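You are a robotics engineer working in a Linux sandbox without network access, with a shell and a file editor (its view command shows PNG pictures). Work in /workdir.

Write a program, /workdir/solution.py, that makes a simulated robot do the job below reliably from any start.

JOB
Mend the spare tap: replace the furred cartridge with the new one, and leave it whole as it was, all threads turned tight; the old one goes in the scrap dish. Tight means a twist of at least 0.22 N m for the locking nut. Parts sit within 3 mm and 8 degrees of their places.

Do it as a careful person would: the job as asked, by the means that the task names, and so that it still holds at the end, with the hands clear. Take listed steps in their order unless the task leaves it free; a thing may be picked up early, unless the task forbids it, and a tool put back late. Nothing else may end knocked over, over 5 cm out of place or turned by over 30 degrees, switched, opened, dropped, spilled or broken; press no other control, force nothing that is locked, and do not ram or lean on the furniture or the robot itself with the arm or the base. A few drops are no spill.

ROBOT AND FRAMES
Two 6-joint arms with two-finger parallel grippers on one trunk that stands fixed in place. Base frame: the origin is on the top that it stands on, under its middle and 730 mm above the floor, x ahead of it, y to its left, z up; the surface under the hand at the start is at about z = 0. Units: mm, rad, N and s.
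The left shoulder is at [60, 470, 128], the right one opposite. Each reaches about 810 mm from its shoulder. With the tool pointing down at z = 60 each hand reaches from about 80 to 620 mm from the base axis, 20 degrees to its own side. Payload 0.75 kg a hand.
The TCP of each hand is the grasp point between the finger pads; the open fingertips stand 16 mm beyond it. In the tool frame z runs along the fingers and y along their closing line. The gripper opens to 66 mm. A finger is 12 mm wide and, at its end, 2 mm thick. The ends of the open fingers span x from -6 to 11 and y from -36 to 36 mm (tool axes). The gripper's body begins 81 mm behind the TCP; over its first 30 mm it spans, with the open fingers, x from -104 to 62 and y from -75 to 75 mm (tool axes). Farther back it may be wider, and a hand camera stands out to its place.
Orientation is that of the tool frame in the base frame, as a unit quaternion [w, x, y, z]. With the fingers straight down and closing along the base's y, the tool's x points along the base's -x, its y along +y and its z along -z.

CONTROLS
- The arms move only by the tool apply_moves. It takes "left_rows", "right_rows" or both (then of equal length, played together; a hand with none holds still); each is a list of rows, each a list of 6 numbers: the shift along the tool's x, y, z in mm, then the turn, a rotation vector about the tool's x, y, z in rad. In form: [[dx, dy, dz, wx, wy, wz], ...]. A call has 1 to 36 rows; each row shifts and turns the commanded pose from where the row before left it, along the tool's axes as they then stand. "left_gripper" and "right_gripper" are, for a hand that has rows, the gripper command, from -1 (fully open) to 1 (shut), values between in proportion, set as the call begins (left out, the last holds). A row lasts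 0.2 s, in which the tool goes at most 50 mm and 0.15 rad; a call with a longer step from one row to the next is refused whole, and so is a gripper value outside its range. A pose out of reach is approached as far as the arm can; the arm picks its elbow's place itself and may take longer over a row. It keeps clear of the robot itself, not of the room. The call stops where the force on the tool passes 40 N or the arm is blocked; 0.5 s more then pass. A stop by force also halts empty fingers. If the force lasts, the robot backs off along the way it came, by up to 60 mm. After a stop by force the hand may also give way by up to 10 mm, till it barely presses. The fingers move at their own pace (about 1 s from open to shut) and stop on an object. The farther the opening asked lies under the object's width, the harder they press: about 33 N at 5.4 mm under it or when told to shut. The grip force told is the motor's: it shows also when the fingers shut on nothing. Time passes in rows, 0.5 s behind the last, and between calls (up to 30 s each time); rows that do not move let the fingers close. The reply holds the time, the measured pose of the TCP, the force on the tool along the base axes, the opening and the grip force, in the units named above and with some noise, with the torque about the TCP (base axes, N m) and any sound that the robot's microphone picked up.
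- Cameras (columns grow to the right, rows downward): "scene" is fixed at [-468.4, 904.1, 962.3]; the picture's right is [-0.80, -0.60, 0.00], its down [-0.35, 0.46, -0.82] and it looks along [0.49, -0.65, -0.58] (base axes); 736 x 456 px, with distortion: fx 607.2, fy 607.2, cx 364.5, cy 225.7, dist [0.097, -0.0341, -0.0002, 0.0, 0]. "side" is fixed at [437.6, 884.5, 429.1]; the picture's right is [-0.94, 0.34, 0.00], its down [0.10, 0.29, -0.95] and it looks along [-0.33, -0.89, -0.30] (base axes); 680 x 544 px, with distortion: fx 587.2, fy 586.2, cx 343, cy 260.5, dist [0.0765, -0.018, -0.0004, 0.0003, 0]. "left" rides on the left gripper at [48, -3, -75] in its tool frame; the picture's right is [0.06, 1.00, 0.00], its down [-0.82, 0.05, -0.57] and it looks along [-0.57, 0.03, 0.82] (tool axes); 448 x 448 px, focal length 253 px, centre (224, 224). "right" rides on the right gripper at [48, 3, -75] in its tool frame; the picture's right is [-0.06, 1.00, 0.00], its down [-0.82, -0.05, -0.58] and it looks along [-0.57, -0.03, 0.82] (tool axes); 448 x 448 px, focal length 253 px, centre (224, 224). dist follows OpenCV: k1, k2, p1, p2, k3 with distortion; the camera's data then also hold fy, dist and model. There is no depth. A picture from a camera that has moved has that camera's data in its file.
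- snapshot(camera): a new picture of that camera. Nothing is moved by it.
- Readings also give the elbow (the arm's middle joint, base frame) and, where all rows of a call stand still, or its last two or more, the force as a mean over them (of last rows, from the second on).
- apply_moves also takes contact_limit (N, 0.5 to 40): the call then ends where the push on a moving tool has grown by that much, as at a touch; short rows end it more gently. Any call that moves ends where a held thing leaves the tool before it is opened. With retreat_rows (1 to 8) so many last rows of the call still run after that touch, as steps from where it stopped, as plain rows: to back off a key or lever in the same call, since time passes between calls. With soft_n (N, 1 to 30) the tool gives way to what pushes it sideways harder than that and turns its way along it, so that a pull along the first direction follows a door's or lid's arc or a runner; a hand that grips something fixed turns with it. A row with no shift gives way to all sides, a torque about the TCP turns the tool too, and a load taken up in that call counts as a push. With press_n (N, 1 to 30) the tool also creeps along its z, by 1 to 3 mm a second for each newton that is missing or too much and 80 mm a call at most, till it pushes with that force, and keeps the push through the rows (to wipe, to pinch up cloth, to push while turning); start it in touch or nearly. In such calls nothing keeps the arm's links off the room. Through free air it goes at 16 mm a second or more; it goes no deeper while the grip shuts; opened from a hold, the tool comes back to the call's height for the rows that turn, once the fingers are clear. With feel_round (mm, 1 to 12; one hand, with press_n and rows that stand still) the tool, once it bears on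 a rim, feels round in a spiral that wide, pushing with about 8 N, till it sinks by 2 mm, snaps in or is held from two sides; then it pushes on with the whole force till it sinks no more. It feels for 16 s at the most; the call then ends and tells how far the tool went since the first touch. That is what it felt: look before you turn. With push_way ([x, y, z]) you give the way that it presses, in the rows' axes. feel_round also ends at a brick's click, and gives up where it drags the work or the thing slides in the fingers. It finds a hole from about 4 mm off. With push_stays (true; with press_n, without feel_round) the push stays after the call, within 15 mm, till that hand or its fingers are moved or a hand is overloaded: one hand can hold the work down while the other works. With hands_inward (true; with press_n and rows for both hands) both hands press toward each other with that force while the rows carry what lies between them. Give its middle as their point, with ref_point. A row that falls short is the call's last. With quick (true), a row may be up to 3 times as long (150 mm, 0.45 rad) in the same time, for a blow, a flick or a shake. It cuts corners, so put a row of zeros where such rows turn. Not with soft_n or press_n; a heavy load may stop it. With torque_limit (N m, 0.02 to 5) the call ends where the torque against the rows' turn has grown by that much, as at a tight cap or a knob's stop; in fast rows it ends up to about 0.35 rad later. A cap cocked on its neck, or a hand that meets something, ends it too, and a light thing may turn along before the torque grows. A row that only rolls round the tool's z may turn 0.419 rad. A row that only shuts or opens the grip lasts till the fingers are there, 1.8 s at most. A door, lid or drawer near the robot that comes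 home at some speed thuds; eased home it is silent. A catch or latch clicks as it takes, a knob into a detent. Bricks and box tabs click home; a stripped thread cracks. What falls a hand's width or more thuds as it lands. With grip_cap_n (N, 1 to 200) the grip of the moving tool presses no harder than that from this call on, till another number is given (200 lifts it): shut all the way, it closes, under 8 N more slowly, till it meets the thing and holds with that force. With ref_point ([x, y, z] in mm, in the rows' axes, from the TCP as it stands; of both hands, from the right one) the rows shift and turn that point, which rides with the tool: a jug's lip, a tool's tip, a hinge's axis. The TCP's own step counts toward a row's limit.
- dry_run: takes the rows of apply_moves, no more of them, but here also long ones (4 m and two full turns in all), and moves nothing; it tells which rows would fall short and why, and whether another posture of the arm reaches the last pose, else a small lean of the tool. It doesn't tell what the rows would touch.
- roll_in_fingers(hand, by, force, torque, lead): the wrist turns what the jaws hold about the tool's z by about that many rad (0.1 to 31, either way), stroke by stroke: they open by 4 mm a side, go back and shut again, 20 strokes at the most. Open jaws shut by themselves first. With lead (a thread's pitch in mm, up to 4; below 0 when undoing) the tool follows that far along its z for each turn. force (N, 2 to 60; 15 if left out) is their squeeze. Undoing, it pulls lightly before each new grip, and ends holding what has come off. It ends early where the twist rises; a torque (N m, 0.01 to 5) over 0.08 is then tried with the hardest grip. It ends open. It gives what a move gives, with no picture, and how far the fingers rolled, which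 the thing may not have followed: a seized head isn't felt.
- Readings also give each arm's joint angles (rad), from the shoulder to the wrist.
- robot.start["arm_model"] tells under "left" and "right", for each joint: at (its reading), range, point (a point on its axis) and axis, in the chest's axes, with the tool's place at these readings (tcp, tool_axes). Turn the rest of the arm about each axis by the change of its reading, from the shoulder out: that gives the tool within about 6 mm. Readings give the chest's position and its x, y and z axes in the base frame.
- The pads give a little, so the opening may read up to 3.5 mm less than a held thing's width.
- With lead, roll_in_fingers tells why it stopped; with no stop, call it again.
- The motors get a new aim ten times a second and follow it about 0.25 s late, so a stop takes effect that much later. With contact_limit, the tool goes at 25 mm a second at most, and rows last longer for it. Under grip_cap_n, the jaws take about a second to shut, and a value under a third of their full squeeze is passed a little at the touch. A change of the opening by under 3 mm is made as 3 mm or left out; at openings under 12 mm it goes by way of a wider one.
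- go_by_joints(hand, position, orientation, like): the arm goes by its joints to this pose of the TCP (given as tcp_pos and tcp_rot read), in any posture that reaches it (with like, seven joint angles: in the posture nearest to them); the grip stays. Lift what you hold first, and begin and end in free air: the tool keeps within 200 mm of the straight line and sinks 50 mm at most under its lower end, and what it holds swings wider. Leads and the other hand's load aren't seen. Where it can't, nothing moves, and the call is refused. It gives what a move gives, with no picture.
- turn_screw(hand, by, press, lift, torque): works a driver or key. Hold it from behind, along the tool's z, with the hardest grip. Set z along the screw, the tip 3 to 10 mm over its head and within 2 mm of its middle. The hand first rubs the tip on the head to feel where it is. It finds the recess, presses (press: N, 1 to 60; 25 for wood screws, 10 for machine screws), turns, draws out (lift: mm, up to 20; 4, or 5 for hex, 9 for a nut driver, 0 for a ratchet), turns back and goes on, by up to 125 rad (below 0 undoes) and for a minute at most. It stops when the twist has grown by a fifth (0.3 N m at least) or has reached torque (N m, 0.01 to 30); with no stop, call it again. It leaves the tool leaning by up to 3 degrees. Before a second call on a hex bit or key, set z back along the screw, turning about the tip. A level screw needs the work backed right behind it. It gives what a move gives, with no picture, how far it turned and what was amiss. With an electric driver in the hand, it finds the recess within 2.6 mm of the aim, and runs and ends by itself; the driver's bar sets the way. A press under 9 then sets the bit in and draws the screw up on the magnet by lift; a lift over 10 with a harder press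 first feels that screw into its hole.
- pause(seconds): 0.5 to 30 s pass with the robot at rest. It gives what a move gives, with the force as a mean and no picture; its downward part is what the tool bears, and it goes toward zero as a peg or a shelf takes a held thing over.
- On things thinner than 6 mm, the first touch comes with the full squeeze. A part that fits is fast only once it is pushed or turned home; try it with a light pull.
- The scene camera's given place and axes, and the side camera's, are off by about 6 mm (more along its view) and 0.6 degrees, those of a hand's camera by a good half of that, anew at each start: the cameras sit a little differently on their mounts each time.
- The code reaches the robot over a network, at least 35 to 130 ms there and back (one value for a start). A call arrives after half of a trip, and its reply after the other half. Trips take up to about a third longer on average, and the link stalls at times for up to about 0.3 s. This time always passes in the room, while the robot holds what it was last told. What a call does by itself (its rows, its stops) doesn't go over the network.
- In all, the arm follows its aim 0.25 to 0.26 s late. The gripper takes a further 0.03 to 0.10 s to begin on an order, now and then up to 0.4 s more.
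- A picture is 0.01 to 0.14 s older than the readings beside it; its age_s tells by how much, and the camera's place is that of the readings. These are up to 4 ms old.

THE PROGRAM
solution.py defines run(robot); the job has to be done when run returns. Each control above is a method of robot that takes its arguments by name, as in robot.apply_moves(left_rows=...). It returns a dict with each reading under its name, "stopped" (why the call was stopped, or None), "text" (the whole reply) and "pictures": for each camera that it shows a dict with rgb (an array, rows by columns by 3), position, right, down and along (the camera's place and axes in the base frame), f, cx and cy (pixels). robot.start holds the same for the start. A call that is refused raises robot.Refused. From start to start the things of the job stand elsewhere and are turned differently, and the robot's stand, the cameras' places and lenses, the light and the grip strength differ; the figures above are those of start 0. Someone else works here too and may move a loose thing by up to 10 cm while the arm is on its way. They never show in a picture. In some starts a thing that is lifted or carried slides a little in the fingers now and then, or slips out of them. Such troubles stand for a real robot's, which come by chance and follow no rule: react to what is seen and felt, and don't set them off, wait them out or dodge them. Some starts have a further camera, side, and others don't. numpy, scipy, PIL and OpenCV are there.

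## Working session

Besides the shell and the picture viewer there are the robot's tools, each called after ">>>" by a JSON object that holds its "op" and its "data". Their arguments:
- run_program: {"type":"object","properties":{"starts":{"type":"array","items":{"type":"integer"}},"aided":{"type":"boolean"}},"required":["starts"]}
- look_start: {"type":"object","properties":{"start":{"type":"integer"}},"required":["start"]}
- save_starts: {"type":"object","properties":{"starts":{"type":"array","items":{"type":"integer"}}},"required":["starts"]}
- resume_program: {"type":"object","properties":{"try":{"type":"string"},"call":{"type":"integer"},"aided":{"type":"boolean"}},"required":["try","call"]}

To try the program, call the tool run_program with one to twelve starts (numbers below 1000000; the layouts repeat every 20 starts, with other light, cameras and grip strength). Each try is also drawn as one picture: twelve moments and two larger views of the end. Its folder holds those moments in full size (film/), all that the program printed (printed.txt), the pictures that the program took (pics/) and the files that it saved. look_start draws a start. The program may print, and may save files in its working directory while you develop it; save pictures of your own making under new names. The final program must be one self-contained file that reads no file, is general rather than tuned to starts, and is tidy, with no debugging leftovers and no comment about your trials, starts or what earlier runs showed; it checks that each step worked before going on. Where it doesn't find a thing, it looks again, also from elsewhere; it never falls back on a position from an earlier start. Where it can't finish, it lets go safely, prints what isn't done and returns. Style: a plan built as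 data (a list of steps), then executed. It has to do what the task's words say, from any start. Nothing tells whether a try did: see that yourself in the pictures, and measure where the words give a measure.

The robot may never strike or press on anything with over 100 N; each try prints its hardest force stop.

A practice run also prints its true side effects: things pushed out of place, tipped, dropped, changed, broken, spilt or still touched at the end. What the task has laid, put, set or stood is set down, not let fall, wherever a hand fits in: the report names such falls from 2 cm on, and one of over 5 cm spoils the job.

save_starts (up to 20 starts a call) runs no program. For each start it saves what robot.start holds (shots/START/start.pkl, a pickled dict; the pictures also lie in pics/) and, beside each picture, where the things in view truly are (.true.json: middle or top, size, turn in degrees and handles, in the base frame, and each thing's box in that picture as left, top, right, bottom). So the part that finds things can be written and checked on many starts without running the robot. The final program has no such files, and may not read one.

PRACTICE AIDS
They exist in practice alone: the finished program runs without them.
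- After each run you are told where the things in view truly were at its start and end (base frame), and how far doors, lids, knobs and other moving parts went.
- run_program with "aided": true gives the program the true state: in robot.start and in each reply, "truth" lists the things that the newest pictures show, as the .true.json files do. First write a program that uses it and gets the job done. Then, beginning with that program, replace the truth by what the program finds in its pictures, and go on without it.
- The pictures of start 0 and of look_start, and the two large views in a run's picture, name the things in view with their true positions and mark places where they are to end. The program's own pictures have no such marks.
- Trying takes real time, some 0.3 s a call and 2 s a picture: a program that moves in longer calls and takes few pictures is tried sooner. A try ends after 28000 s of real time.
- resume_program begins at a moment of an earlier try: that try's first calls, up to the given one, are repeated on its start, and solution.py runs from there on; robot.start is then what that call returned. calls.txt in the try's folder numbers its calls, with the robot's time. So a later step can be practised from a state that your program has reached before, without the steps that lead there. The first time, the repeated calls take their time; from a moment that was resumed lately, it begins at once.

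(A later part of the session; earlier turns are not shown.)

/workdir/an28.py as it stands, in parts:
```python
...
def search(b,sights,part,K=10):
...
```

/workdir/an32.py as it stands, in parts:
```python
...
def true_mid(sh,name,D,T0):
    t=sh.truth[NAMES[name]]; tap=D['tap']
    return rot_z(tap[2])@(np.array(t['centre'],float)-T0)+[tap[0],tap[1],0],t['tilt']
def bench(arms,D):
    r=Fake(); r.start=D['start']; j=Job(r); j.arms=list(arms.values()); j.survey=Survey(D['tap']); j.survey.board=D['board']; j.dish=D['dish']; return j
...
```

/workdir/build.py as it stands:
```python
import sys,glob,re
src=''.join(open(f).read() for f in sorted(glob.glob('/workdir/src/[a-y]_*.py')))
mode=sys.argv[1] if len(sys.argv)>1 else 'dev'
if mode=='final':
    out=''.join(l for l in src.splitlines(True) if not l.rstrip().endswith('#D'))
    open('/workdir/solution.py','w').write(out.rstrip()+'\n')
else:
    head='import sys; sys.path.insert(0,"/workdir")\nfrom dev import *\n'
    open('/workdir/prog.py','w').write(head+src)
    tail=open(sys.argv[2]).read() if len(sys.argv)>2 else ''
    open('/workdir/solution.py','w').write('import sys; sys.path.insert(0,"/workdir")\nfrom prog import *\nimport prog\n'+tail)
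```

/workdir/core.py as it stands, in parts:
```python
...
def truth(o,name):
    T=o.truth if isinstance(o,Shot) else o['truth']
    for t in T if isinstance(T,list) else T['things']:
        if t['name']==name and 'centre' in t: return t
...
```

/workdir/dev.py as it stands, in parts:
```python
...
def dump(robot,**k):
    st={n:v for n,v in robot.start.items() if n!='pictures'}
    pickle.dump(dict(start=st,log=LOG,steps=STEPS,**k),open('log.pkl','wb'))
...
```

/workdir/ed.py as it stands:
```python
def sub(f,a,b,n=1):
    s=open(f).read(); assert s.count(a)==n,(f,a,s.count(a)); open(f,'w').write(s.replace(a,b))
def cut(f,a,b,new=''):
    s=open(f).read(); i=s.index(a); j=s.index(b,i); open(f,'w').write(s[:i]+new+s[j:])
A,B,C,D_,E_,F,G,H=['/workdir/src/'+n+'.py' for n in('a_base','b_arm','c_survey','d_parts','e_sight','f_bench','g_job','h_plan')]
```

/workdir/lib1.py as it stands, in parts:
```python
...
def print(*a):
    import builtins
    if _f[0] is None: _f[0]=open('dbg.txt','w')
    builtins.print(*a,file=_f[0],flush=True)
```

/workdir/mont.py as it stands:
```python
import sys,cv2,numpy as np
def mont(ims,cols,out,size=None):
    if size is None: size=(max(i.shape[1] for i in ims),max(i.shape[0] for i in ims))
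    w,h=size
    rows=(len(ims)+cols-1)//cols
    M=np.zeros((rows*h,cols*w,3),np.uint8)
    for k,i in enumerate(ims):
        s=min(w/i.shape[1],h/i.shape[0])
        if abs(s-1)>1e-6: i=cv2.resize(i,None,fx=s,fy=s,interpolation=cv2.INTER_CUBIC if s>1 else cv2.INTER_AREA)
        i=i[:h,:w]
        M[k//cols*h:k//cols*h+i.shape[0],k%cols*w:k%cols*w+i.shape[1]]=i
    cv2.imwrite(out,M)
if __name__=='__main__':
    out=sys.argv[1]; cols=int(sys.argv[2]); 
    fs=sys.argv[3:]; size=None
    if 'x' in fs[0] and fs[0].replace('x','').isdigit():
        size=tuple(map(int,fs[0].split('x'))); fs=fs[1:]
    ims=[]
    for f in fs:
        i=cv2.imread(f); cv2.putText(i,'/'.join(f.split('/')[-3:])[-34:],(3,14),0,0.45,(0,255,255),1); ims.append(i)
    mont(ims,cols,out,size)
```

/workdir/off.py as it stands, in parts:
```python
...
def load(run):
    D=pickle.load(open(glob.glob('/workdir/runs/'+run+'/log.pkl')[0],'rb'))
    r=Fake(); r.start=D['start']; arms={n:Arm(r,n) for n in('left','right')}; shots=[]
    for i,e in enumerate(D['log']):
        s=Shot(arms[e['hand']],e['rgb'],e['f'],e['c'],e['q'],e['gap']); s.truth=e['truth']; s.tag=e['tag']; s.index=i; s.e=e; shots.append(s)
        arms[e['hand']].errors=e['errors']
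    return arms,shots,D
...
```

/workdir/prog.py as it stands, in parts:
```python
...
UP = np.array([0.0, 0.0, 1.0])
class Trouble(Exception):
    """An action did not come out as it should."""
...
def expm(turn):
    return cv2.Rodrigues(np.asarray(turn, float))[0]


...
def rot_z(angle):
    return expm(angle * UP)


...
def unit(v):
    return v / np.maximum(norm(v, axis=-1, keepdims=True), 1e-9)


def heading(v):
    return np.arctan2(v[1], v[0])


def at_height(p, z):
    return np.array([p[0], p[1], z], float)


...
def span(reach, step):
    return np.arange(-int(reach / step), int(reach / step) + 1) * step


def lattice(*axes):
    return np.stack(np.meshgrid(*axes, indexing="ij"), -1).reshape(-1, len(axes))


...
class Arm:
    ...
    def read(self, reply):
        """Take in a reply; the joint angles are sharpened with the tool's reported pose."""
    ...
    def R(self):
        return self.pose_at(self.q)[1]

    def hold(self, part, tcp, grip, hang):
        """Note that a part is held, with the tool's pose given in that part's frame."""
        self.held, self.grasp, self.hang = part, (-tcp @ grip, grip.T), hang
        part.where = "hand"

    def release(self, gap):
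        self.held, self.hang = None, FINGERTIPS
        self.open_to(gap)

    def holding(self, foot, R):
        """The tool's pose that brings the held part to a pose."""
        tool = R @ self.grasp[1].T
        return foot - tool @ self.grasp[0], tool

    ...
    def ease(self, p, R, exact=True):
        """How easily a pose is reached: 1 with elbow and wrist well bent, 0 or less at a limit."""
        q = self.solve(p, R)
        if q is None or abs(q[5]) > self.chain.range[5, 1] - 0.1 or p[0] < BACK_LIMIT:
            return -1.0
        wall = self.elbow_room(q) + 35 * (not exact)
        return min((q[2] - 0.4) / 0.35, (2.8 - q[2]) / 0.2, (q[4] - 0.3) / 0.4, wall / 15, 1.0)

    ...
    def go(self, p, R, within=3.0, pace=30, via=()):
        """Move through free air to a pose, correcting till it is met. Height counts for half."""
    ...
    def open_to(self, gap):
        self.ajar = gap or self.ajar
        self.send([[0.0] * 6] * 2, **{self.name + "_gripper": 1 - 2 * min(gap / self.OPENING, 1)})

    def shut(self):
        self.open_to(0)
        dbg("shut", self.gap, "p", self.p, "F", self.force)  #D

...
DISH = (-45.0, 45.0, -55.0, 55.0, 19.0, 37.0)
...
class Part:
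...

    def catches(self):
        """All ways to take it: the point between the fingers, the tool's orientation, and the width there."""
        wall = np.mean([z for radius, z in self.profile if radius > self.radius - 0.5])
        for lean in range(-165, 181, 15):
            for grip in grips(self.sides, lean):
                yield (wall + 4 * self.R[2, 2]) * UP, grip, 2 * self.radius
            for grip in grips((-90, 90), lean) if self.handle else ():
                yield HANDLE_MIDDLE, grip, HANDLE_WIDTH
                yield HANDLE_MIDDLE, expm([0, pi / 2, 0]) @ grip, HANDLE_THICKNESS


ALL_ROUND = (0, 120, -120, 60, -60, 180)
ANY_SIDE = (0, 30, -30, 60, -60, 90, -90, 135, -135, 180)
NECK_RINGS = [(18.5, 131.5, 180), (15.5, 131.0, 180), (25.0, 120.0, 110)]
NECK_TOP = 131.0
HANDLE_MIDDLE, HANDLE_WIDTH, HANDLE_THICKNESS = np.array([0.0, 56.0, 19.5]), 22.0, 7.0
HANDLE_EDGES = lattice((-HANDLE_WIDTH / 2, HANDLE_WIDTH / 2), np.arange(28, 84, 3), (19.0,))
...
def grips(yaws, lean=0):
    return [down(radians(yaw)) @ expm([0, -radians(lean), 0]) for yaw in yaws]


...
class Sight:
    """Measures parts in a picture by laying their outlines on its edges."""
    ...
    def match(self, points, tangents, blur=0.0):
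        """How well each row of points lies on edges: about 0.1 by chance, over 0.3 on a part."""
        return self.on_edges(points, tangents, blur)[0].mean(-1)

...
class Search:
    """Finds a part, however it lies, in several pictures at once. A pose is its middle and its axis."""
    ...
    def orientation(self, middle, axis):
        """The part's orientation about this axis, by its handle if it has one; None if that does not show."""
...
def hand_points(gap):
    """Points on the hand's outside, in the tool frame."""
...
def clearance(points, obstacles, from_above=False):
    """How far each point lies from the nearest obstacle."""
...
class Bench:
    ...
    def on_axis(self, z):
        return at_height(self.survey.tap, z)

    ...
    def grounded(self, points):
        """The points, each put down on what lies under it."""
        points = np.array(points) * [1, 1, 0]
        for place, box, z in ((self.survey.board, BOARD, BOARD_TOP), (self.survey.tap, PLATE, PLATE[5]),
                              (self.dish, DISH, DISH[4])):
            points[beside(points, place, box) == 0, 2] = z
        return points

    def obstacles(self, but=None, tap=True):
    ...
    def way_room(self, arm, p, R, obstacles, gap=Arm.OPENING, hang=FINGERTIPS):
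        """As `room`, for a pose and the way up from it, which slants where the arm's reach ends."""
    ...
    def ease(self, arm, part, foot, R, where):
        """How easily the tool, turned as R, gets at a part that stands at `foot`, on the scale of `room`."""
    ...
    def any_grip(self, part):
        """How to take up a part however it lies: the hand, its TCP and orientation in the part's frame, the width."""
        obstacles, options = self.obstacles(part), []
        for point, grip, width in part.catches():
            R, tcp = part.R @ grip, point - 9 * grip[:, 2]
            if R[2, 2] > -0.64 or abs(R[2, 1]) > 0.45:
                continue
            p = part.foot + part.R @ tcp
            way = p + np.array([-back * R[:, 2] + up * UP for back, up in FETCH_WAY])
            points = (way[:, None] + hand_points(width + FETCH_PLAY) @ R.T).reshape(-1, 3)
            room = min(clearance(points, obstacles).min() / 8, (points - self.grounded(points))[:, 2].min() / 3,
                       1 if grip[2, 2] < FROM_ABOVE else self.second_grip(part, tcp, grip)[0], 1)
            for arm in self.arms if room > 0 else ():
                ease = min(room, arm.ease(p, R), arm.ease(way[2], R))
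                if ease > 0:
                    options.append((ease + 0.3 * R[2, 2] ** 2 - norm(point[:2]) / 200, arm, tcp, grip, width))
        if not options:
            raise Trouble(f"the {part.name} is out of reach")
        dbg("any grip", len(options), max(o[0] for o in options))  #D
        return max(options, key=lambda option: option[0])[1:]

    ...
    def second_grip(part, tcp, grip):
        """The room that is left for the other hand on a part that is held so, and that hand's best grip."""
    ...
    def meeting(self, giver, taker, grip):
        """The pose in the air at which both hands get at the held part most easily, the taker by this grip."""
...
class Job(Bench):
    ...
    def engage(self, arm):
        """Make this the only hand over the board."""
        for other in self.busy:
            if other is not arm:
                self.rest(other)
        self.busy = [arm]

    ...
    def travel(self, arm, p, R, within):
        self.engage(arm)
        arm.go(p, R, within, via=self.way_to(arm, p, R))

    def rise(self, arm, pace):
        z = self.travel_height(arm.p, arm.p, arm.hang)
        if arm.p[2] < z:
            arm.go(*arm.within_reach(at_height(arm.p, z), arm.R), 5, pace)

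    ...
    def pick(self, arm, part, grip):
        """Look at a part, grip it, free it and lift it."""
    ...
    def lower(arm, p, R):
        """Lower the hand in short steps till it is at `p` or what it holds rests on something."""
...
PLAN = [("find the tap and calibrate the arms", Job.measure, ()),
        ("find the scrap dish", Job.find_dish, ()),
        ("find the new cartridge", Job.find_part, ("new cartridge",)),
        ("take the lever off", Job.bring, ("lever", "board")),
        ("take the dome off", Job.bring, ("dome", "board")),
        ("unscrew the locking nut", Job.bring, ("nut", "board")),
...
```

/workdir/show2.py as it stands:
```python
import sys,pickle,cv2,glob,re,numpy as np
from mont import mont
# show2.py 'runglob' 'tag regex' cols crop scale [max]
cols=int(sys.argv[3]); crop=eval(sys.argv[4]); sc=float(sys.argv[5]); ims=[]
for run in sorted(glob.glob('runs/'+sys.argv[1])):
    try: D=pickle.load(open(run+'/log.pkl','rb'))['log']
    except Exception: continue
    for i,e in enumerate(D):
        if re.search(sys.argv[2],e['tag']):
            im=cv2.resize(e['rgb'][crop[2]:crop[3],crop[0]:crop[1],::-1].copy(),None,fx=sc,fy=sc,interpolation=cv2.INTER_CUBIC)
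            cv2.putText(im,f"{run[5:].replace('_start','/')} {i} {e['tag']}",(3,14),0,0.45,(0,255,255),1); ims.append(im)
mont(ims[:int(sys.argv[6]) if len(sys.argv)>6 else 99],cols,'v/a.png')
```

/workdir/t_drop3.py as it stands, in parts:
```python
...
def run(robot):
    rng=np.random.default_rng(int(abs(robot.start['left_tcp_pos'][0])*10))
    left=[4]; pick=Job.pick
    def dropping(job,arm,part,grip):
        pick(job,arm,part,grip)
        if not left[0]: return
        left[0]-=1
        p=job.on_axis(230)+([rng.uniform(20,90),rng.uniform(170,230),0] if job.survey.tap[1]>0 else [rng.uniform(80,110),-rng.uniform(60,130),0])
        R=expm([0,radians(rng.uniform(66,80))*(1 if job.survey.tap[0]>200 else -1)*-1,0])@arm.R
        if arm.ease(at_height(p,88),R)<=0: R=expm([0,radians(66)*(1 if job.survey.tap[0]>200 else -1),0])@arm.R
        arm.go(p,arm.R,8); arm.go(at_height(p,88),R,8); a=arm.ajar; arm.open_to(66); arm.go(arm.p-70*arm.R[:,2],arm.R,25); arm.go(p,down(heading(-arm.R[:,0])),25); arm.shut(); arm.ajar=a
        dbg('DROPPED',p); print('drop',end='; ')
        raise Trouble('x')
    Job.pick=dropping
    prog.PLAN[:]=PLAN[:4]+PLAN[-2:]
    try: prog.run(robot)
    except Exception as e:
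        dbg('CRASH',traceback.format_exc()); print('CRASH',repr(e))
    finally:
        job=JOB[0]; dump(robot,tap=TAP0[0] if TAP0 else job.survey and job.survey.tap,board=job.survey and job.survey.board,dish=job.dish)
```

```bash
cd /workdir && cat > t_drop4.py <<'E'
# dev only: stands the lever on its side, to exercise the handle grip; ends after the lever is back on
def run(robot):
    rng=np.random.default_rng(int(abs(robot.start['left_tcp_pos'][0])*10))
    left=[2]; pick=Job.pick
    def dropping(job,arm,part,grip):
        pick(job,arm,part,grip)
        if not left[0]: return
        left[0]-=1
        other=[a for a in job.arms if a is not arm][0]
        cs=[(pt-9*g[:,2],g) for pt,g,w in part.catches() if w==7 and abs(g[0,2])>.6 and g[1,2]<-.6]
        rng.shuffle(cs)
        for tcp,g in cs:
            other.hold(part,tcp,g,40)
            try: foot,R=job.meeting(other,arm,grip); break
            except Trouble: pass
        p,T=other.holding(foot,R); other.held=None
        job.travel(arm,*arm.holding(foot,R),1.5); other.open_to(25); other.go(p-40*T[:,2],T,1.5,via=[(p-80*T[:,2],T)]); other.go(p,T,1.2,pace=10); other.shut()
        arm.release(61); arm.go(arm.p+60*R[:,2],arm.R,5,pace=12); job.busy=[arm,other]; job.engage(other)
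        best=(-1,)
        for _ in range(300):
            m=job.on_axis(37)+[rng.uniform(-40,120),rng.uniform(-260,260),0]
            Rl=rot_z(rng.uniform(0,7))@expm([-.11,0,0])@expm([0,rng.choice([-1,1])*pi/2,0]); f=m-12*Rl[:,2]; q,T=other.holding(f,Rl)
            pts=f+np.array([[0,y,12] for y in (-21,0,30,60,88)])@Rl.T
            if T[2,2]<-.5 and job.way_room(other,q,T,job.obstacles(part),30)>.6 and clearance(pts,job.obstacles(part)+[(job.dish,DISH,0)],True).min()>35 and (job.grounded(pts)[:,2]==15).all(): break
        job.travel(other,q+20*UP,T,2); job.lower(other,q-2*UP,T); other.open_to(25); other.go(other.p-50*T[:,2],T,5,pace=8); job.rise(other,20); other.open_to(66)
        part.where,part.foot='lost',at_height(m,15)
        dbg('DROPPED',m); print('drop',end='; ')
        raise Trouble('x')
    Job.pick=dropping
    prog.PLAN[:]=PLAN[:4]+PLAN[-2:]
    try: prog.run(robot)
    except Exception as e:
        dbg('CRASH',traceback.format_exc()); print('CRASH',repr(e))
    finally:
        job=JOB[0]; dump(robot,tap=TAP0[0] if TAP0 else job.survey and job.survey.tap,board=job.survey and job.survey.board,dish=job.dish)
E
python3 build.py dev t_drop4.py
```

```text
(no output)
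```

>>> {"op": "run_program", "data": {"starts": [40,45], "aided": true}}

```text
start 40: the program ran to its end; ended at 1636 s after 478 calls; force stops 0; side effects: none; picture: runs/036_start40/film.png
truly, at the start (base frame, mm): new cartridge middle [201.0, -84.0, 46.0], turned -9.0 degrees; dome cover middle [145.0, 45.0, 140.0], turned -90.0 degrees; tap lever middle [145.0, 79.0, 173.0], turned -90.0 degrees; scrap dish top [110.0, -175.0, 19.0], turned -8.0 degrees; tap body middle [145.0, 71.0, 73.0], turned -90.0 degrees; tap board middle [195.0, 55.0, 8.0], turned -90.0 degrees; spare tap leaflet middle [462.0, 232.0, 133.0], turned -92.0 degrees; scrap dish middle [110.0, -175.0, 26.0], turned -8.0 degrees
truly, at the end (base frame, mm): new cartridge middle [201.0, -84.0, 46.0], turned -9.0 degrees; locking nut middle [145.0, 45.0, 137.0], turned -90.0 degrees; dome cover middle [145.0, 45.0, 140.0], turned -90.0 degrees; tap lever middle [407.0, 13.0, 18.0], turned -159.0 degrees; furred cartridge middle [144.0, 45.0, 142.0], turned -90.0 degrees; scrap dish top [110.0, -175.0, 19.0], turned -8.0 degrees; spare tap leaflet middle [462.0, 233.0, 133.0], turned -92.0 degrees; scrap dish middle [110.0, -175.0, 26.0], turned -8.0 degrees
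Trying to take the lever off: a pose is out of reach.
Trying to take the lever off: the lever is not where it was.
Trying to take the lever off: the lever is not to be seen.
Trying to take the lever off: the lever is not to be seen.
Trying to take the lever off: the lever is not to be seen.
Not done: take the lever off; press the lever on.

start 45: the program ran to its end; ended at 271 s after 118 calls; force stops 0; side effects: none; picture: runs/036_start45/film.png
truly, at the start (base frame, mm): new cartridge middle [236.0, -99.0, 46.0], turned 166.0 degrees; dome cover middle [195.0, 45.0, 140.0], turned -90.0 degrees; tap lever middle [195.0, 79.0, 173.0], turned -90.0 degrees; scrap dish top [195.0, -175.0, 19.0], turned -90.0 degrees; tap body middle [195.0, 71.0, 73.0], turned -90.0 degrees; scrap dish middle [195.0, -175.0, 26.0], turned -90.0 degrees; tap board middle [245.0, 55.0, 8.0], turned -90.0 degrees; spare tap leaflet middle [519.0, 245.0, 133.0], turned -91.0 degrees
truly, at the end (base frame, mm): new cartridge middle [236.0, -99.0, 46.0], turned 166.0 degrees; locking nut middle [195.0, 45.0, 137.0], turned -90.0 degrees; dome cover middle [195.0, 45.0, 140.0], turned -90.0 degrees; tap lever middle [333.0, -142.0, 31.0], turned 124.0 degrees; furred cartridge middle [194.0, 45.0, 142.0], turned -90.0 degrees; scrap dish top [195.0, -175.0, 19.0], turned -90.0 degrees; spare tap leaflet middle [519.0, 245.0, 133.0], turned -91.0 degrees; scrap dish middle [195.0, -175.0, 26.0], turned -90.0 degrees; tap body middle [195.0, 71.0, 73.0], turned -90.0 degrees; tap board middle [245.0, 55.0, 8.0], turned -90.0 degrees
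drop; Trying to take the lever off: x.
Trying to take the lever off: the lever is out of reach.
Trying to take the lever off: the lever is out of reach.
Trying to take the lever off: the lever is out of reach.
Trying to take the lever off: the lever is out of reach.
Not done: take the lever off; press the lever on.
```

```bash
cd /workdir && for s in 40 45; do echo "## $s"; grep -E "DROPPED|FOUND lever|RETRIEVE|^offered|TROUBLE [^x]|sits|^shut|^meet" runs/036_start$s/dbg.txt | sed "s/{'name.*'yaw'/yaw/" | cut -c1-150; done
```

```text
## 40
shut 40.0 p [139.1  39.  179.4] F [ 1.2 -6.2  1.2]
meeting 0.9476401224401702 [262.7  -8.5 335.8] [6.1 7.1 3.5]
shut 6.8 p [323.1 -29.  325.6] F [-7.  -3.3 -0.2]
TROUBLE a pose is out of reach [('bring', 1284), ('dropping', 28), ('travel', 1351), ('go', 379), ('step', 356), ('path', 338)] 71
TROUBLE the lever is not where it was [('bring', 1284), ('dropping', 9), ('pick', 1542), ('sight_part', 1515)] 80
TROUBLE the lever is not to be seen [('bring', 1272), ('find_part', 1265)] 210
TROUBLE the lever is not to be seen [('bring', 1272), ('find_part', 1265)] 335
TROUBLE the lever is not to be seen [('bring', 1272), ('find_part', 1265)] 471
## 45
shut 40.7 p [196.2  47.2 181.1] F [-2.   6.7 -0.5]
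meeting 0.9476401224401702 [262.7  -8.5 335.8] [6.1 7.1 3.5]
shut 6.3 p [323.7 -29.7 326.8] F [-2.7 -2.6  0. ]
DROPPED [ 314.1 -112.3   37. ]
FOUND lever askew [ 306.8 -118.5   35.3] [8.3 5.6 0.1] yaw: 124.0, 'tilt': 90, 'foot_top_z': [3.0, 60.0]}
TROUBLE the lever is out of reach [('bring', 1280), ('retrieve', 1614), ('any_grip', 1165)] 98
TROUBLE the lever is out of reach [('bring', 1280), ('retrieve', 1614), ('any_grip', 1165)] 103
TROUBLE the lever is out of reach [('bring', 1280), ('retrieve', 1614), ('any_grip', 1165)] 108
TROUBLE the lever is out of reach [('bring', 1280), ('retrieve', 1614), ('any_grip', 1165)] 112
```

```bash
cd /workdir && grep -E "^handle" runs/036_start45/dbg.txt; cat > an35.py <<'E'
from an32 import *
arms,shots,D=load('036_start45'); j=bench(arms,D); p=j.parts['lever']; p.where='lost'
n=j.parts['new cartridge']; n.where='board'; n.foot=np.array([236,-99,15.])
ss=[Sight(s) for s in shots if s.tag=='inspect lever'][-3:]
ax=unit(np.array([8.3,5.6,.1])); p.foot=np.array([306.8,-118.5,35.3]); p.R=Search(p,ss).orientation(p.foot+12*ax,ax); print(p.R*10)
ob=j.obstacles(p)
for point,grip,width in p.catches():
        R,tcp=p.R@grip,point-9*grip[:,2]
        if R[2,2]>-.64 or abs(R[2,1])>.45 or width>10: continue
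        q=p.foot+p.R@tcp; way=q+np.array([-b*R[:,2]+u*UP for b,u in FETCH_WAY]); pts=(way[:,None]+hand_points(width+12)@R.T).reshape(-1,3)
        print(R[:,2]*10,np.degrees(heading(-R[:,0])).round(),'cl %.0f gr %.0f sec %.2f'%(clearance(pts,ob).min(),(pts-j.grounded(pts))[:,2].min(),j.second_grip(p,tcp,grip)[0]),[(round(float(a.ease(q,R)),1),round(float(a.ease(way[2],R)),1)) for a in j.arms])
E
python3 an35.py
```

```text
handle 0.24
[[ 1.7  5.3  8.3]
 [-2.7 -7.8  5.6]
 [ 9.5 -3.2  0.1]]
[ 3.8 -5.4 -7.5] 124.0 cl -6 gr -7 sec -0.16 [(0.6, 0.5), (1.0, 1.0)]
[ 2.6 -3.6 -9. ] 124.0 cl -7 gr -7 sec -0.23 [(0.1, 0.8), (1.0, 1.0)]
[ 1.2 -1.6 -9.8] 124.0 cl 8 gr -6 sec -0.06 [(-1.0, -1.0), (1.0, 1.0)]
[-4.1  6.3 -6.6] -55.0 cl 65 gr -7 sec 1.00 [(-1.0, -1.0), (1.0, 1.0)]
[ -0.3   0.6 -10. ] 124.0 cl 35 gr -5 sec -0.24 [(-1.0, -1.0), (1.0, 1.0)]
[-3.   4.6 -8.3] -56.0 cl 65 gr -7 sec 0.77 [(-1.0, -1.0), (1.0, 1.0)]
[-1.7  2.7 -9.5] 124.0 cl 51 gr -8 sec 0.11 [(-1.0, -1.0), (1.0, 1.0)]
[-1.7  2.7 -9.5] -56.0 cl 61 gr -6 sec 0.12 [(-1.0, -1.0), (1.0, 1.0)]
[-3.   4.6 -8.3] 124.0 cl 66 gr -9 sec 0.74 [(-1.0, -1.0), (1.0, 1.0)]
[ -0.3   0.6 -10. ] -56.0 cl 38 gr -5 sec -0.28 [(-1.0, -1.0), (1.0, 1.0)]
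[-4.1  6.3 -6.6] 125.0 cl 72 gr -10 sec 1.00 [(-1.0, -1.0), (1.0, 1.0)]
[ 1.2 -1.6 -9.8] -56.0 cl 16 gr -7 sec -0.21 [(-1.0, -1.0), (1.0, 1.0)]
[ 2.6 -3.6 -9. ] -56.0 cl 1 gr -9 sec -0.23 [(0.1, 0.8), (1.0, 1.0)]
[ 3.8 -5.4 -7.5] -56.0 cl -7 gr -10 sec -0.21 [(0.6, 0.5), (1.0, 1.0)]
```

```bash
cd /workdir && cat > an36.py <<'E'
from an32 import *
import re
for run,k in (('030_start44',-1),('030_start59',-1),('036_start45',-1),('033_start45',0),('033_start41',0),('033_start40',0),('034_start47',1)):
    arms,shots,D=load(run); j=bench(arms,D); p=j.parts['lever']
    T0=[np.array(s.truth['dome cover']['centre'])*[1,1,0] for s in shots if 'dome cover' in s.truth][0]
    L=open(f'runs/{run}/dbg.txt').read().split('\n'); i=[n for n,l in enumerate(L) if l.startswith('FOUND lever')][k]
    foot,ax=[np.array(x.split(),float) for x in re.findall(r'\[([-\d. ]+)\]',L[i])[:2]]; ax=unit(ax)
    idx=eval(re.search(r'\[[\d, ]+\]',[l for l in L[:i] if l.startswith('search lever')][-1]).group(0))
    ss=[Sight(shots[n]) for n in idx]; tm,_=true_mid([shots[n] for n in idx if 'tap lever' in shots[n].truth][0],'lever',D,T0); d=unit(tm-foot-12*ax)
    out=[]
    for xs,zs in (((-11,11),(19,)),((-11,11),(15.5,23.5)),((-10,10),(16,23)),((-11,11),(16,22))):
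        prog.HANDLE_EDGES=lattice(xs,np.arange(28,84,3),zs); sc=[]; prog.dbg=lambda *a: sc.append(a[1]); prog.FAINT=0
        R=Search(p,ss).orientation(foot+12*ax,ax); out.append('%.0f(%.2f)'%(np.degrees(np.arctan2(d@R[:,0],d@R[:,1])),sc[0]))
    print(run,d*10,out)
E
python3 an36.py
```

```text
030_start44 [-2.7  9.5 -1.5] ['9(0.17)', '1(0.16)', '4(0.18)', '12(0.16)']
030_start59 [-5.3  6.6 -5.3] ['65(0.17)', '4(0.18)', '-5(0.21)', '-3(0.22)']
036_start45 [ 5.8 -8.  -1.3] ['11(0.23)', '2(0.24)', '1(0.27)', '1(0.24)']
033_start45 [ 5.1  8.6 -0.1] ['-1(0.31)', '-0(0.27)', '-1(0.25)', '-0(0.30)']
033_start41 [ 1.8  9.8 -0. ] ['-2(0.31)', '-1(0.27)', '-2(0.24)', '-1(0.29)']
033_start40 [6.9 7.2 0. ] ['-0(0.38)', '-0(0.29)', '-0(0.29)', '1(0.31)']
034_start47 [6.1 7.9 0. ] ['1(0.24)', '1(0.26)', '-0(0.26)', '1(0.26)']
```

```bash
cd /workdir && python3 - <<'E'
from ed import *
cut(D_,'HANDLE_MIDDLE, HANDLE_WIDTH, HANDLE_THICKNESS =','RIB =','''HANDLE_MIDDLE, HANDLE_WIDTH, HANDLE_THICKNESS = np.array([0.0, 54.0, 19.7]), 21.0, 7.5
HANDLE_EDGES = HANDLE_MIDDLE + lattice((-0.5, 0.5), span(27, 3), (-0.5, 0.5)) * [HANDLE_WIDTH, 1, HANDLE_THICKNESS]
''')
cut(D_,'    def catches(self):','ALL_ROUND =','''    def catches(self):
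        """All ways to take it: the TCP, the tool's orientation, and the width between the fingers."""
        wall = np.mean([z for radius, z in self.profile if radius > self.radius - 0.5]) + 4 * self.R[2, 2]
        for lean in range(-165, 181, 15):
            for grip in grips(self.sides, lean):
                yield wall * UP - 9 * grip[:, 2], grip, 2 * self.radius
            for grip in grips((-90, 90), lean) if self.handle else ():
                yield HANDLE_MIDDLE - 7 * grip[:, 2], grip, HANDLE_WIDTH
                grip = expm([0, pi / 2, 0]) @ grip
                yield HANDLE_MIDDLE - 13 * grip[:, 2], grip, HANDLE_THICKNESS


''')
sub(F,'''        for point, grip, width in part.catches():
            R, tcp = part.R @ grip, point - 9 * grip[:, 2]
''','''        for tcp, grip, width in part.catches():
            R = part.R @ grip
''')
sub(F,'''- norm(point[:2]) / 200,''','''+ width / 100,''')
sub('t_drop4.py','(pt-9*g[:,2],g)','(pt,g)'); sub('t_drop4.py','w==7 ','w<10 ')
sub('t_drop4.py','range(300)','range(3000)'); sub('t_drop4.py','rng.uniform(-40,120)','rng.uniform(-40,130)'); sub('t_drop4.py','.min()>35','.min()>28')
E
python3 build.py dev t_drop4.py
```

```text
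(no output)
```

>>> {"op": "run_program", "data": {"starts": [45,59,47], "aided": true}}

```text
start 45: the program ran to its end; ended at 737 s after 304 calls; force stops 0; side effects: none; picture: runs/037_start45/film.png
truly, at the start (base frame, mm): new cartridge middle [236.0, -99.0, 46.0], turned 166.0 degrees; dome cover middle [195.0, 45.0, 140.0], turned -90.0 degrees; tap lever middle [195.0, 79.0, 173.0], turned -90.0 degrees; scrap dish top [195.0, -175.0, 19.0], turned -90.0 degrees; tap body middle [195.0, 71.0, 73.0], turned -90.0 degrees; scrap dish middle [195.0, -175.0, 26.0], turned -90.0 degrees; tap board middle [245.0, 55.0, 8.0], turned -90.0 degrees; spare tap leaflet middle [519.0, 245.0, 133.0], turned -91.0 degrees
truly, at the end (base frame, mm): new cartridge middle [236.0, -99.0, 46.0], turned 166.0 degrees; dome cover middle [195.0, 45.0, 140.0], turned -90.0 degrees; tap lever middle [195.0, 79.0, 173.0], turned -91.0 degrees; scrap dish top [195.0, -175.0, 19.0], turned -90.0 degrees; spare tap leaflet middle [519.0, 245.0, 133.0], turned -91.0 degrees; scrap dish middle [195.0, -175.0, 26.0], turned -90.0 degrees; tap body middle [195.0, 71.0, 73.0], turned -90.0 degrees; tap board middle [245.0, 55.0, 8.0], turned -90.0 degrees
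drop; Trying to take the lever off: x.
Trying to take the lever off: the lever is not where it was.
Trying to take the lever off: the lever is not where it was.
drop; Trying to press the lever on: x.
The tap is mended.

start 59: the program ran to its end; ended at 544 s after 229 calls; force stops 0; side effects: none; picture: runs/037_start59/film.png
truly, at the start (base frame, mm): new cartridge middle [158.0, -158.0, 46.0], turned 0.0 degrees; dome cover middle [195.0, -55.0, 140.0], turned -90.0 degrees; tap lever middle [195.0, -21.0, 173.0], turned -90.0 degrees; scrap dish top [195.0, -275.0, 19.0], turned -90.0 degrees; scrap dish middle [195.0, -275.0, 26.0], turned -90.0 degrees; spare tap leaflet middle [510.0, 174.0, 133.0], turned -94.0 degrees
truly, at the end (base frame, mm): new cartridge middle [158.0, -158.0, 46.0], turned 0.0 degrees; locking nut middle [195.0, -55.0, 137.0], turned -90.0 degrees; dome cover middle [195.0, -55.0, 140.0], turned -90.0 degrees; tap lever middle [176.0, 104.0, 31.0], turned 22.0 degrees; furred cartridge middle [194.0, -55.0, 142.0], turned -90.0 degrees; scrap dish top [195.0, -275.0, 19.0], turned -90.0 degrees; scrap dish middle [195.0, -275.0, 26.0], turned -90.0 degrees; spare tap leaflet middle [510.0, 174.0, 133.0], turned -94.0 degrees; tap body middle [195.0, -29.0, 73.0], turned -90.0 degrees
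drop; Trying to take the lever off: x.
Trying to take the lever off: the lever is not where it was.
Trying to press the lever on: the left hand is held up.
Trying to press the lever on: the left hand is held up.
Trying to press the lever on: the left hand is held up.
Trying to press the lever on: the left hand is held up.
Trying to press the lever on: the left hand is held up.
Not done: press the lever on.

start 47: the program ran to its end; ended at 738 s after 301 calls; force stops 0; side effects: none; picture: runs/037_start47/film.png
truly, at the start (base frame, mm): new cartridge middle [140.0, -74.0, 46.0], turned 160.0 degrees; dome cover middle [195.0, 45.0, 140.0], turned -90.0 degrees; tap lever middle [195.0, 79.0, 173.0], turned -90.0 degrees; scrap dish top [195.0, -175.0, 19.0], turned -90.0 degrees; tap body middle [195.0, 71.0, 73.0], turned -90.0 degrees; scrap dish middle [195.0, -175.0, 26.0], turned -90.0 degrees; tap board middle [245.0, 55.0, 8.0], turned -90.0 degrees; spare tap leaflet middle [524.0, 318.0, 133.0], turned -88.0 degrees
truly, at the end (base frame, mm): new cartridge middle [140.0, -74.0, 46.0], turned 160.0 degrees; dome cover middle [195.0, 45.0, 140.0], turned -90.0 degrees; tap lever middle [196.0, 79.0, 173.0], turned -91.0 degrees; scrap dish top [195.0, -175.0, 19.0], turned -90.0 degrees; spare tap leaflet middle [524.0, 318.0, 133.0], turned -88.0 degrees; scrap dish middle [195.0, -175.0, 26.0], turned -90.0 degrees; tap body middle [195.0, 71.0, 73.0], turned -90.0 degrees
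drop; Trying to take the lever off: x.
Trying to take the lever off: the lever is not where it was.
Trying to take the lever off: the lever is not where it was.
drop; Trying to press the lever on: x.
The tap is mended.
```

```bash
cd /workdir && for s in 45 59 47; do echo "## $s"; grep -E "DROPPED|FOUND lever|RETRIEVE|^offered|TROUBLE [^x]|sits|^meet" runs/037_start$s/dbg.txt | sed "s/{'name.*'yaw'/yaw/" | cut -c1-150; done
```

```text
## 45
meeting 0.9476401224401702 [262.7  -8.5 335.8] [6.1 7.1 3.5]
DROPPED [ 323.8 -112.5   37. ]
FOUND lever askew [ 314.8 -120.8   35.7] [ 8.1  5.8 -0.1] yaw: 125.0, 'tilt': 90, 'foot_top_z': [2.0, 60.0]}
RETRIEVE lever right tool z [-3.8  5.1 -7.7] lean on part 90.0 7.5
TROUBLE the lever is not where it was [('bring', 1281), ('retrieve', 1627)] 96
FOUND lever askew [ 315.  -120.4   35.7] [ 8.1  5.8 -0.1] yaw: 125.0, 'tilt': 90, 'foot_top_z': [2.0, 60.0]}
RETRIEVE lever right tool z [-3.8  5.2 -7.6] lean on part 90.0 7.5
TROUBLE the lever is not where it was [('bring', 1281), ('retrieve', 1627)] 119
FOUND lever askew [ 315.  -120.5   35.6] [8.1 5.8 0.1] yaw: 125.0, 'tilt': 90, 'foot_top_z': [2.0, 60.0]}
RETRIEVE lever right tool z [-3.7  5.3 -7.6] lean on part 90.0 7.5
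meeting 0.9476401224401702 [261.8  -7.4 335.3] [6.8 6.1 3.9]
offered [2.  0.1 1.4] [ 0.  -0.  -2.1]
meeting 0.9476401224401702 [262.7  -8.5 335.8] [6.1 7.1 3.5]
DROPPED [186.9 243.   37. ]
FOUND lever askew [198.2 236.6  34.8] [-7.4  6.7  0.8] yaw: 48.0, 'tilt': 90, 'foot_top_z': [3.0, 60.0]}
RETRIEVE lever left tool z [ 3.9  5.3 -7.5] lean on part 90.0 7.5
meeting 0.9476401224401702 [261.8   7.4 344.7] [ 6.8 -6.1 -3.9]
offered [ 2.4  3.1 -1.8] [ 0. -0.  2.]
sits (array([-0.3, -0.5, -0.7]), np.float64(-0.5))
## 59
meeting 0.9476401224401702 [262.7   8.5 344.2] [ 6.1 -7.1 -3.5]
DROPPED [228.9 152.9  37. ]
FOUND lever askew [239.9 145.7  36.1] [-7.2  6.9 -0.1] yaw: -134.0, 'tilt': 90, 'foot_top_z': [3.0, 60.0]}
RETRIEVE lever left tool z [-3.1 -3.3 -8.9] lean on part 90.0 7.5
TROUBLE the lever is not where it was [('bring', 1281), ('retrieve', 1627)] 101
FOUND lever askew [240.1 145.5  35.8] [-7.2  6.9  0. ] yaw: -134.0, 'tilt': 90, 'foot_top_z': [3.0, 60.0]}
RETRIEVE lever left tool z [-3.1 -3.3 -8.9] lean on part 90.0 7.5
meeting 0.9476401224401702 [274.   10.3 335.4] [-3.4 -8.6  3.9]
offered [-0.7  0.5 -1. ] [ 0.  -0.  -4.3]
meeting 0.9476401224401702 [273.1  10.8 344.2] [-2.6 -9.  -3.5]
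TROUBLE the left hand is held up [('bring', 1285), ('dropping', 28), ('go', 383)] 187
TROUBLE the left hand is held up [('recover', 1314), ('go', 383)] 194
TROUBLE the left hand is held up [('bring', 1285), ('dropping', 9), ('pick', 1539), ('engage', 1334), ('rest', 1327), ('go', 383)] 208
TROUBLE the left hand is held up [('recover', 1314), ('go', 383)] 211
TROUBLE the left hand is held up [('bring', 1285), ('dropping', 9), ('pick', 1539), ('engage', 1334), ('rest', 1327), ('go', 383)] 219
## 47
meeting 0.9476401224401702 [262.7  -8.5 335.8] [6.1 7.1 3.5]
DROPPED [ 291.5 -203.3   37. ]
FOUND lever askew [ 284.5 -213.7   36.6] [ 6.5  7.6 -0.1] yaw: 140.0, 'tilt': 90, 'foot_top_z': [3.0, 60.0]}
RETRIEVE lever right tool z [-4.7  4.  -7.8] lean on part 90.0 7.5
TROUBLE the lever is not where it was [('bring', 1281), ('retrieve', 1627)] 98
FOUND lever askew [ 284.4 -213.5   36.6] [6.6 7.6 0.1] yaw: 140.0, 'tilt': 90, 'foot_top_z': [3.0, 60.0]}
RETRIEVE lever right tool z [-4.6  4.1 -7.8] lean on part 90.0 7.5
TROUBLE the lever is not where it was [('bring', 1281), ('retrieve', 1627)] 122
FOUND lever askew [ 284.2 -213.4   37. ] [ 6.6  7.5 -0.1] yaw: 140.0, 'tilt': 90, 'foot_top_z': [3.0, 60.0]}
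RETRIEVE lever right tool z [-4.8  4.1 -7.7] lean on part 90.0 7.5
meeting 0.9476401224401702 [261.8  -7.4 335.3] [6.8 6.1 3.9]
offered [-1.7  1.5 -0.6] [-0.  -0.  -1.8]
meeting 0.9476401224401702 [280.2  -4.6 344.2] [-8.5  3.8 -3.5]
DROPPED [267.2 -80.7  37. ]
FOUND lever askew [265.  -92.5  36.8] [ 4.9  8.7 -0. ] yaw: 152.0, 'tilt': 90, 'foot_top_z': [3.0, 60.0]}
RETRIEVE lever right tool z [-5.4  3.  -7.8] lean on part 90.0 7.5
meeting 0.9476401224401702 [261.8  -7.4 335.3] [6.8 6.1 3.9]
offered [-2.3  1.5 -0.6] [-0.  0. -1.]
sits (array([-0.3, -0.3, -1. ]), np.float64(-1.1))
```

```bash
cd /workdir && grep -h "^fetch" runs/037_*/dbg.txt runs/03[0345]_*/dbg.txt runs/029_*/dbg.txt | cut -c7-40 | tr '\n' ';'; echo; n=$(grep -n "held up" runs/037_start59/dbg.txt | head -1 | cut -d: -f1); sed -n "$((n-7)),$((n+26))p" runs/037_start59/dbg.txt | cut -c1-130; python3 show2.py '037_start4[57]' 'fetch' 4 '(0,448,0,448)' 0.7 8
```

```text
0.11 [ 6.6 -8.9  0. ];0.14 [ 5.4 -8.6 -2.2];0.1 [-1.4 -0.2 -1.7];0.08 [ 1.3 -1.7 -4. ];0.18 [ 9.8 -8.4  1.8];0.18 [10.5 -8.3  2.9];0.09 [-0.6  1.9  0.4];0.09 [0.3 0.  0.9];0.09 [ 0.4  7.  -9.3];0.1 [ 2.   6.3 -2.3];0.15 [0.  1.1 1.4];0.23 [-0.9 -0.7 -1.2];0.35 [ 0.   0.4 -1.6];0.16 [-1.6  0.   2. ];0.19 [-0.4  0.4 -3.4];0.23 [0.  0.6 1.2];0.21 [-1.5  0.   3. ];0.2 [-1.3  5.  -6.2];0.16 [2.4 0.6 3. ];0.24 [-2.   0.   1.5];0.21 [-2.   4.  -1.3];0.2 [-1.3  0.2 -6.5];0.2 [ 0.   0.  -0.6];0.25 [ 0.4  0.  -0.8];0.24 [0.  0.4 1.8];0.17 [-4.   0.  -2.8];0.26 [-0.4  0.   1.4];0.26 [0. 0. 1.];0.26 [-1.4 -4.   1.8];0.27 [0.4 0.4 0.1];0.16 [ 0.3  1.4 -3. ];0.22 [ 0.4  0.  -0.7];0.26 [-1.   0.  -0.4];0.19 [ 0.   3.  11.4];0.28 [0.5 0.  0.8];0.16 [0.4 0.  0.4];0.22 [0.4 2.5 4.2];0.03 [-11.1   0.3   9.5];
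lower 16 [ 0.7 -0.7  0.9] [ 0.8 -1.   0. ]
lower 11 [ 0.3 -0.9 -0.5] [ 0.1  3.1 -0.2]
lower 5 [ 0.4 -1.   0.9] [-1.3 -5.3 -0.4]
lower 0 [ 0.2 -1.1  4.3] [0.6 6.4 0.8]
l t 479.8 lee 25 to [113.3  82.6  72.2] e [-18.4  -7.2  15.3] [ 0.5 -0.1  0.1] F [ 1.   0.5 -7. ] gap 25.2
l t 480.6 lee 20 to [113.3  82.6  72.2] e [-18.3  -6.8  14.8] [ 0.6 -0.1  0. ] F [ 0.7 -0.1 -6.8] gap 25.2
l t 481.3 lee 15 to [113.3  82.6  72.2] e [-18.1  -6.7  14.6] [ 0.6 -0.1  0.1] F [ 1.1 -0.5 -6.6] gap 25.2
TROUBLE the left hand is held up [('bring', 1285), ('dropping', 28), ('go', 383)] 187
bear 0 at [138.7  85.3  56.7] F [ -3.7 -10.7  -3.6] gap 25.2
l t 484.4 lee 25 to [109.6  75.3  82.1] e [-14.9  -4.8   5.3] [ 1.5 -0.4 -0.3] F [ 1.5  1.3 -8.7] gap 25.2
l t 485.2 lee 20 to [109.6  75.3  82.1] e [-14.6  -4.7   5.1] [ 1.5 -0.4 -0.3] F [ 2.1  0.7 -7. ] gap 25.2
l t 486.0 lee 15 to [109.6  75.3  82.1] e [-14.6  -4.5   4.8] [ 1.5 -0.4 -0.3] F [ 2.2  0.  -7.1] gap 25.2
l t 486.8 lee 12 to [109.6  75.3  82.1] e [-14.6  -4.5   4.7] [ 1.6 -0.4 -0.3] F [ 1.8  0.3 -7.5] gap 25.2
l t 487.6 lee 10 to [109.6  75.3  82.1] e [-14.4  -4.4   4.4] [ 1.6 -0.4 -0.2] F [ 1.4 -0.6 -6.9] gap 25.2
TROUBLE the left hand is held up [('recover', 1314), ('go', 383)] 194
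bear 0 at [129.2  75.1  75.9] F [-2.1 -9.1 -4.7] gap 25.2
l t 490.9 lee 25 to [100.8  66.  102.1] e [-7.5 -7.3 -0.6] [ 1.7 -1.6  0.2] F [ 1.4  1.4 -5.9] gap 25.2
l t 491.7 lee 20 to [100.8  66.  102.1] e [-7.2 -7.2 -0.8] [ 1.8 -1.6  0.2] F [ 0.9  1.7 -6.2] gap 25.2
l t 492.4 lee 15 to [100.8  66.  102.1] e [-7.1 -7.  -1.2] [ 1.8 -1.6  0.2] F [ 0.5  1.  -5.7] gap 25.2
l t 493.2 lee 12 to [100.8  66.  102.1] e [-7.  -6.8 -1.4] [ 1.9 -1.6  0.2] F [ 0.4 -0.6 -5.7] gap 25.2
l t 494.0 lee 10 to [100.8  66.  102.1] e [-7.  -6.7 -1.6] [ 1.9 -1.6  0.2] F [ 0.4 -0.4 -5.1] gap 25.2
l t 497.0 lee 25 to [107.8  72.8 203. ] e [ -5.3 -28.9  -2.3] [ 0.6 -5.1  0.4] F [ 2.5  8.6 -3.5] gap 25.2
l t 498.9 lee 20 to [107.8  72.8 203. ] e [  9.5 -11.8  17.9] [ 0.2 -1.7 -1.5] F [-2.4 -5.8  0.5] gap 25.2
l t 500.9 lee 15 to [107.8  72.8 203. ] e [ 4.1 -8.5 10.4] [ 0.3 -1.6 -1.5] F [-0.1  3.4 -5.9] gap 25.2
l t 502.7 lee 12 to [107.8  72.8 203. ] e [ 2.7 -6.5  6.2] [ 0.5 -1.3 -1.4] F [-1.3 -5.1 -1.1] gap 25.2
l t 504.4 lee 10 to [107.8  72.8 203. ] e [ 3.  -5.9  5. ] [ 0.6 -1.  -1.1] F [ 0.8  5.7 -4.8] gap 25.2
===== press the lever on 207
ease 1.0 1.0
ROUTE lever hand -> tap right [-90.   0.] [198.5 -59.8 161. ] -0.6848830076825076
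l t 510.9 lee 25 to [310. 390. 300.] e [-191.     4.3    2.8] [ 4.2 -9.  20.5] F [-20.4   3.2 -12.2] gap 66.0
TROUBLE the left hand is held up [('bring', 1285), ('dropping', 9), ('pick', 1539), ('engage', 1334), ('rest', 1327), ('go', 383)]
bear 0 at [501.5 387.8 296.7] F [ 4.2 -1.4  5.6] gap 66.0
l t 516.1 lee 25 to [426.2 389.8 335.1] e [ -2.5 -39.3  35.2] [ 0.8 -0.8  1.6] F [-7.6  0.7 -8.4] gap 66.0
TROUBLE the left hand is held up [('recover', 1314), ('go', 383)] 211
```

View /workdir/v/a.png

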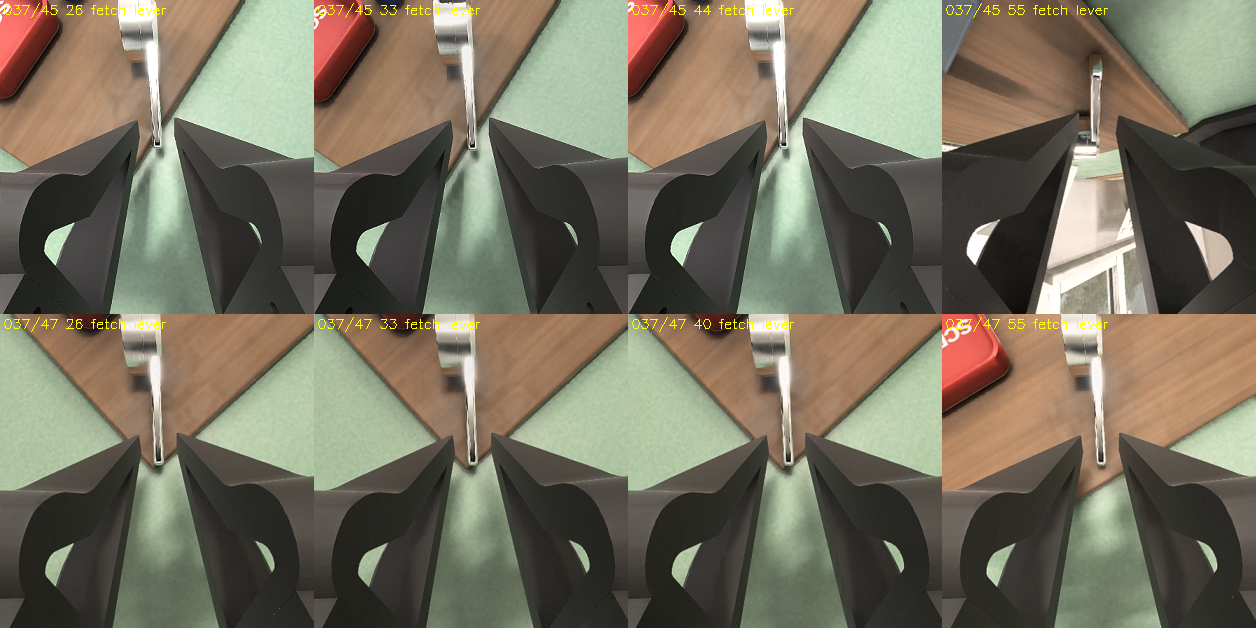

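```bash
cd /workdir && python3 - <<'E'
import pickle,glob,numpy as np
np.set_printoptions(precision=0,suppress=True,linewidth=200)
S=[];I=[]
for f in glob.glob('runs/031_*/log.pkl')+glob.glob('runs/03[345]_*/log.pkl'):
    st=pickle.load(open(f,'rb'))['steps']
    S+=[s['lag'][:,0] for s in st]
    I+=[np.where(s['way']!=0,s['aim']-s['q']-s['lag'][:,0]-s['way']*s['lag'][:,1],0) for s in st if s['learn']]
S=np.array(S)*1e3;I=np.abs(np.array(I))*1e3
for p in (0,.1,1,50,99,99.9,100): print(p,np.percentile(S,p,axis=0),np.percentile(I,p,axis=0))
st=pickle.load(open('runs/037_start59/log.pkl','rb'))['steps']
for s in st:
    if 478<s['t']<520: print(s['t'],s['lag'][:,0]*1e3)
E
cat > an37.py <<'E'
from an32 import *
import re
for run in ('037_start45','037_start47','037_start59','033_start59'):
    arms,shots,D=load(run); j=bench(arms,D); p=j.parts['lever']
    L=open(f'runs/{run}/dbg.txt').read().split('\n')
    fs=[s for s in shots if s.tag=='fetch lever']; rs=[n for n,l in enumerate(L) if l.startswith('RETRIEVE')]
    for s,r in zip(fs,rs):
        i=[n for n in range(r) if L[n].startswith('FOUND lever')][-1]
        foot,ax=[np.array(x.split(),float) for x in re.findall(r'\[([-\d. ]+)\]',L[i])[:2]]; ax=unit(ax)
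        idx=eval(re.search(r'\[[\d, ]+\]',[l for l in L[:i] if l.startswith('search lever')][-1]).group(0))
        R=Search(p,[Sight(shots[n]) for n in idx]).orientation(foot+12*ax,ax); sg=Sight(s); out=[]
        for off in ([0,0,0],[12,0,0],[0,12,0],[-25,0,0],[0,-25,0],[30,30,0]):
            sh=lattice(span(3,1),span(3,1),[0])
            out.append(sg.match(foot+off+sh[:,None]+HANDLE_EDGES@R.T,R[:,1],1.0).max())
        print(run,L[r].split()[-1],np.round(out,2)*100)
E
python3 an37.py
```

```text
0 [-22. -41. -26. -30. -42. -46.] [0. 0. 0. 0. 0. 0.]
0.1 [-20. -35. -21. -21. -27. -44.] [0. 0. 0. 0. 0. 0.]
1 [-14. -28. -16. -17. -15. -32.] [0. 0. 0. 0. 0. 0.]
50 [-1. -7. -0.  2.  0. -3.] [1. 3. 3. 1. 2. 2.]
99 [18. 10. 21. 12. 12. 31.] [24. 26. 30. 23. 17. 22.]
99.9 [23. 17. 46. 15. 16. 36.] [30. 35. 59. 29. 33. 39.]
100 [27. 26. 78. 32. 20. 39.] [31. 40. 82. 55. 44. 47.]
479.8 [  1. -22.  -3.   6.  -5.  -4.]
480.6 [ 23. -17. -63.  20.  49. -19.]
481.3 [  41.  -13. -112.   30.   90.  -31.]
484.4 [  57.   -7. -161.   40.  128.  -41.]
485.2 [  72.   16. -207.   46.  162.  -50.]
486.0 [  85.   37. -245.   52.  190.  -59.]
486.8 [  97.   59. -282.   56.  217.  -67.]
487.6 [ 109.   81. -318.   61.  243.  -75.]
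490.9 [ 121.  105. -356.   66.  270.  -82.]
491.7 [ 130.  153. -408.   63.  302.  -87.]
492.4 [ 137.  199. -455.   57.  331.  -91.]
493.2 [ 145.  247. -501.   52.  359.  -95.]
494.0 [ 152.  294. -547.   49.  387.  -99.]
497.0 [ 159.  342. -593.   45.  415. -104.]
498.9 [ 177.  464. -717.   -7.  463.  -94.]
500.9 [ 167.  478. -780.  -40.  484. -141.]
502.7 [ 166.  491. -811.  -58.  493. -163.]
504.4 [ 167.  503. -830.  -71.  498. -177.]
510.9 [ 166.  514. -845.  -79.  502. -188.]
516.1 [ 316. -334.  234. -158.  119.  254.]
037_start45 7.5 [39. 21. 29.  4.  3.  3.]
037_start45 7.5 [43. 23. 30.  3.  5.  3.]
037_start45 7.5 [42. 22. 29.  4.  4.  3.]
037_start45 7.5 [38. 23. 19. -1.  7. 36.]
037_start47 7.5 [43. 26. 27.  2.  2. -0.]
037_start47 7.5 [43. 25. 27.  2.  2.  0.]
037_start47 7.5 [45. 26. 27.  2.  1.  0.]
037_start47 7.5 [43. 24. 28.  9.  1. -0.]
037_start59 7.5 [38. 19. 21.  8.  2. 19.]
037_start59 7.5 [36. 19. 22. 10.  2. 22.]
033_start59 22.0 [34. 27.  6.  4. 15.  3.]
033_start59 42.0 [27. 10. 25. 12. 12.  9.]
```

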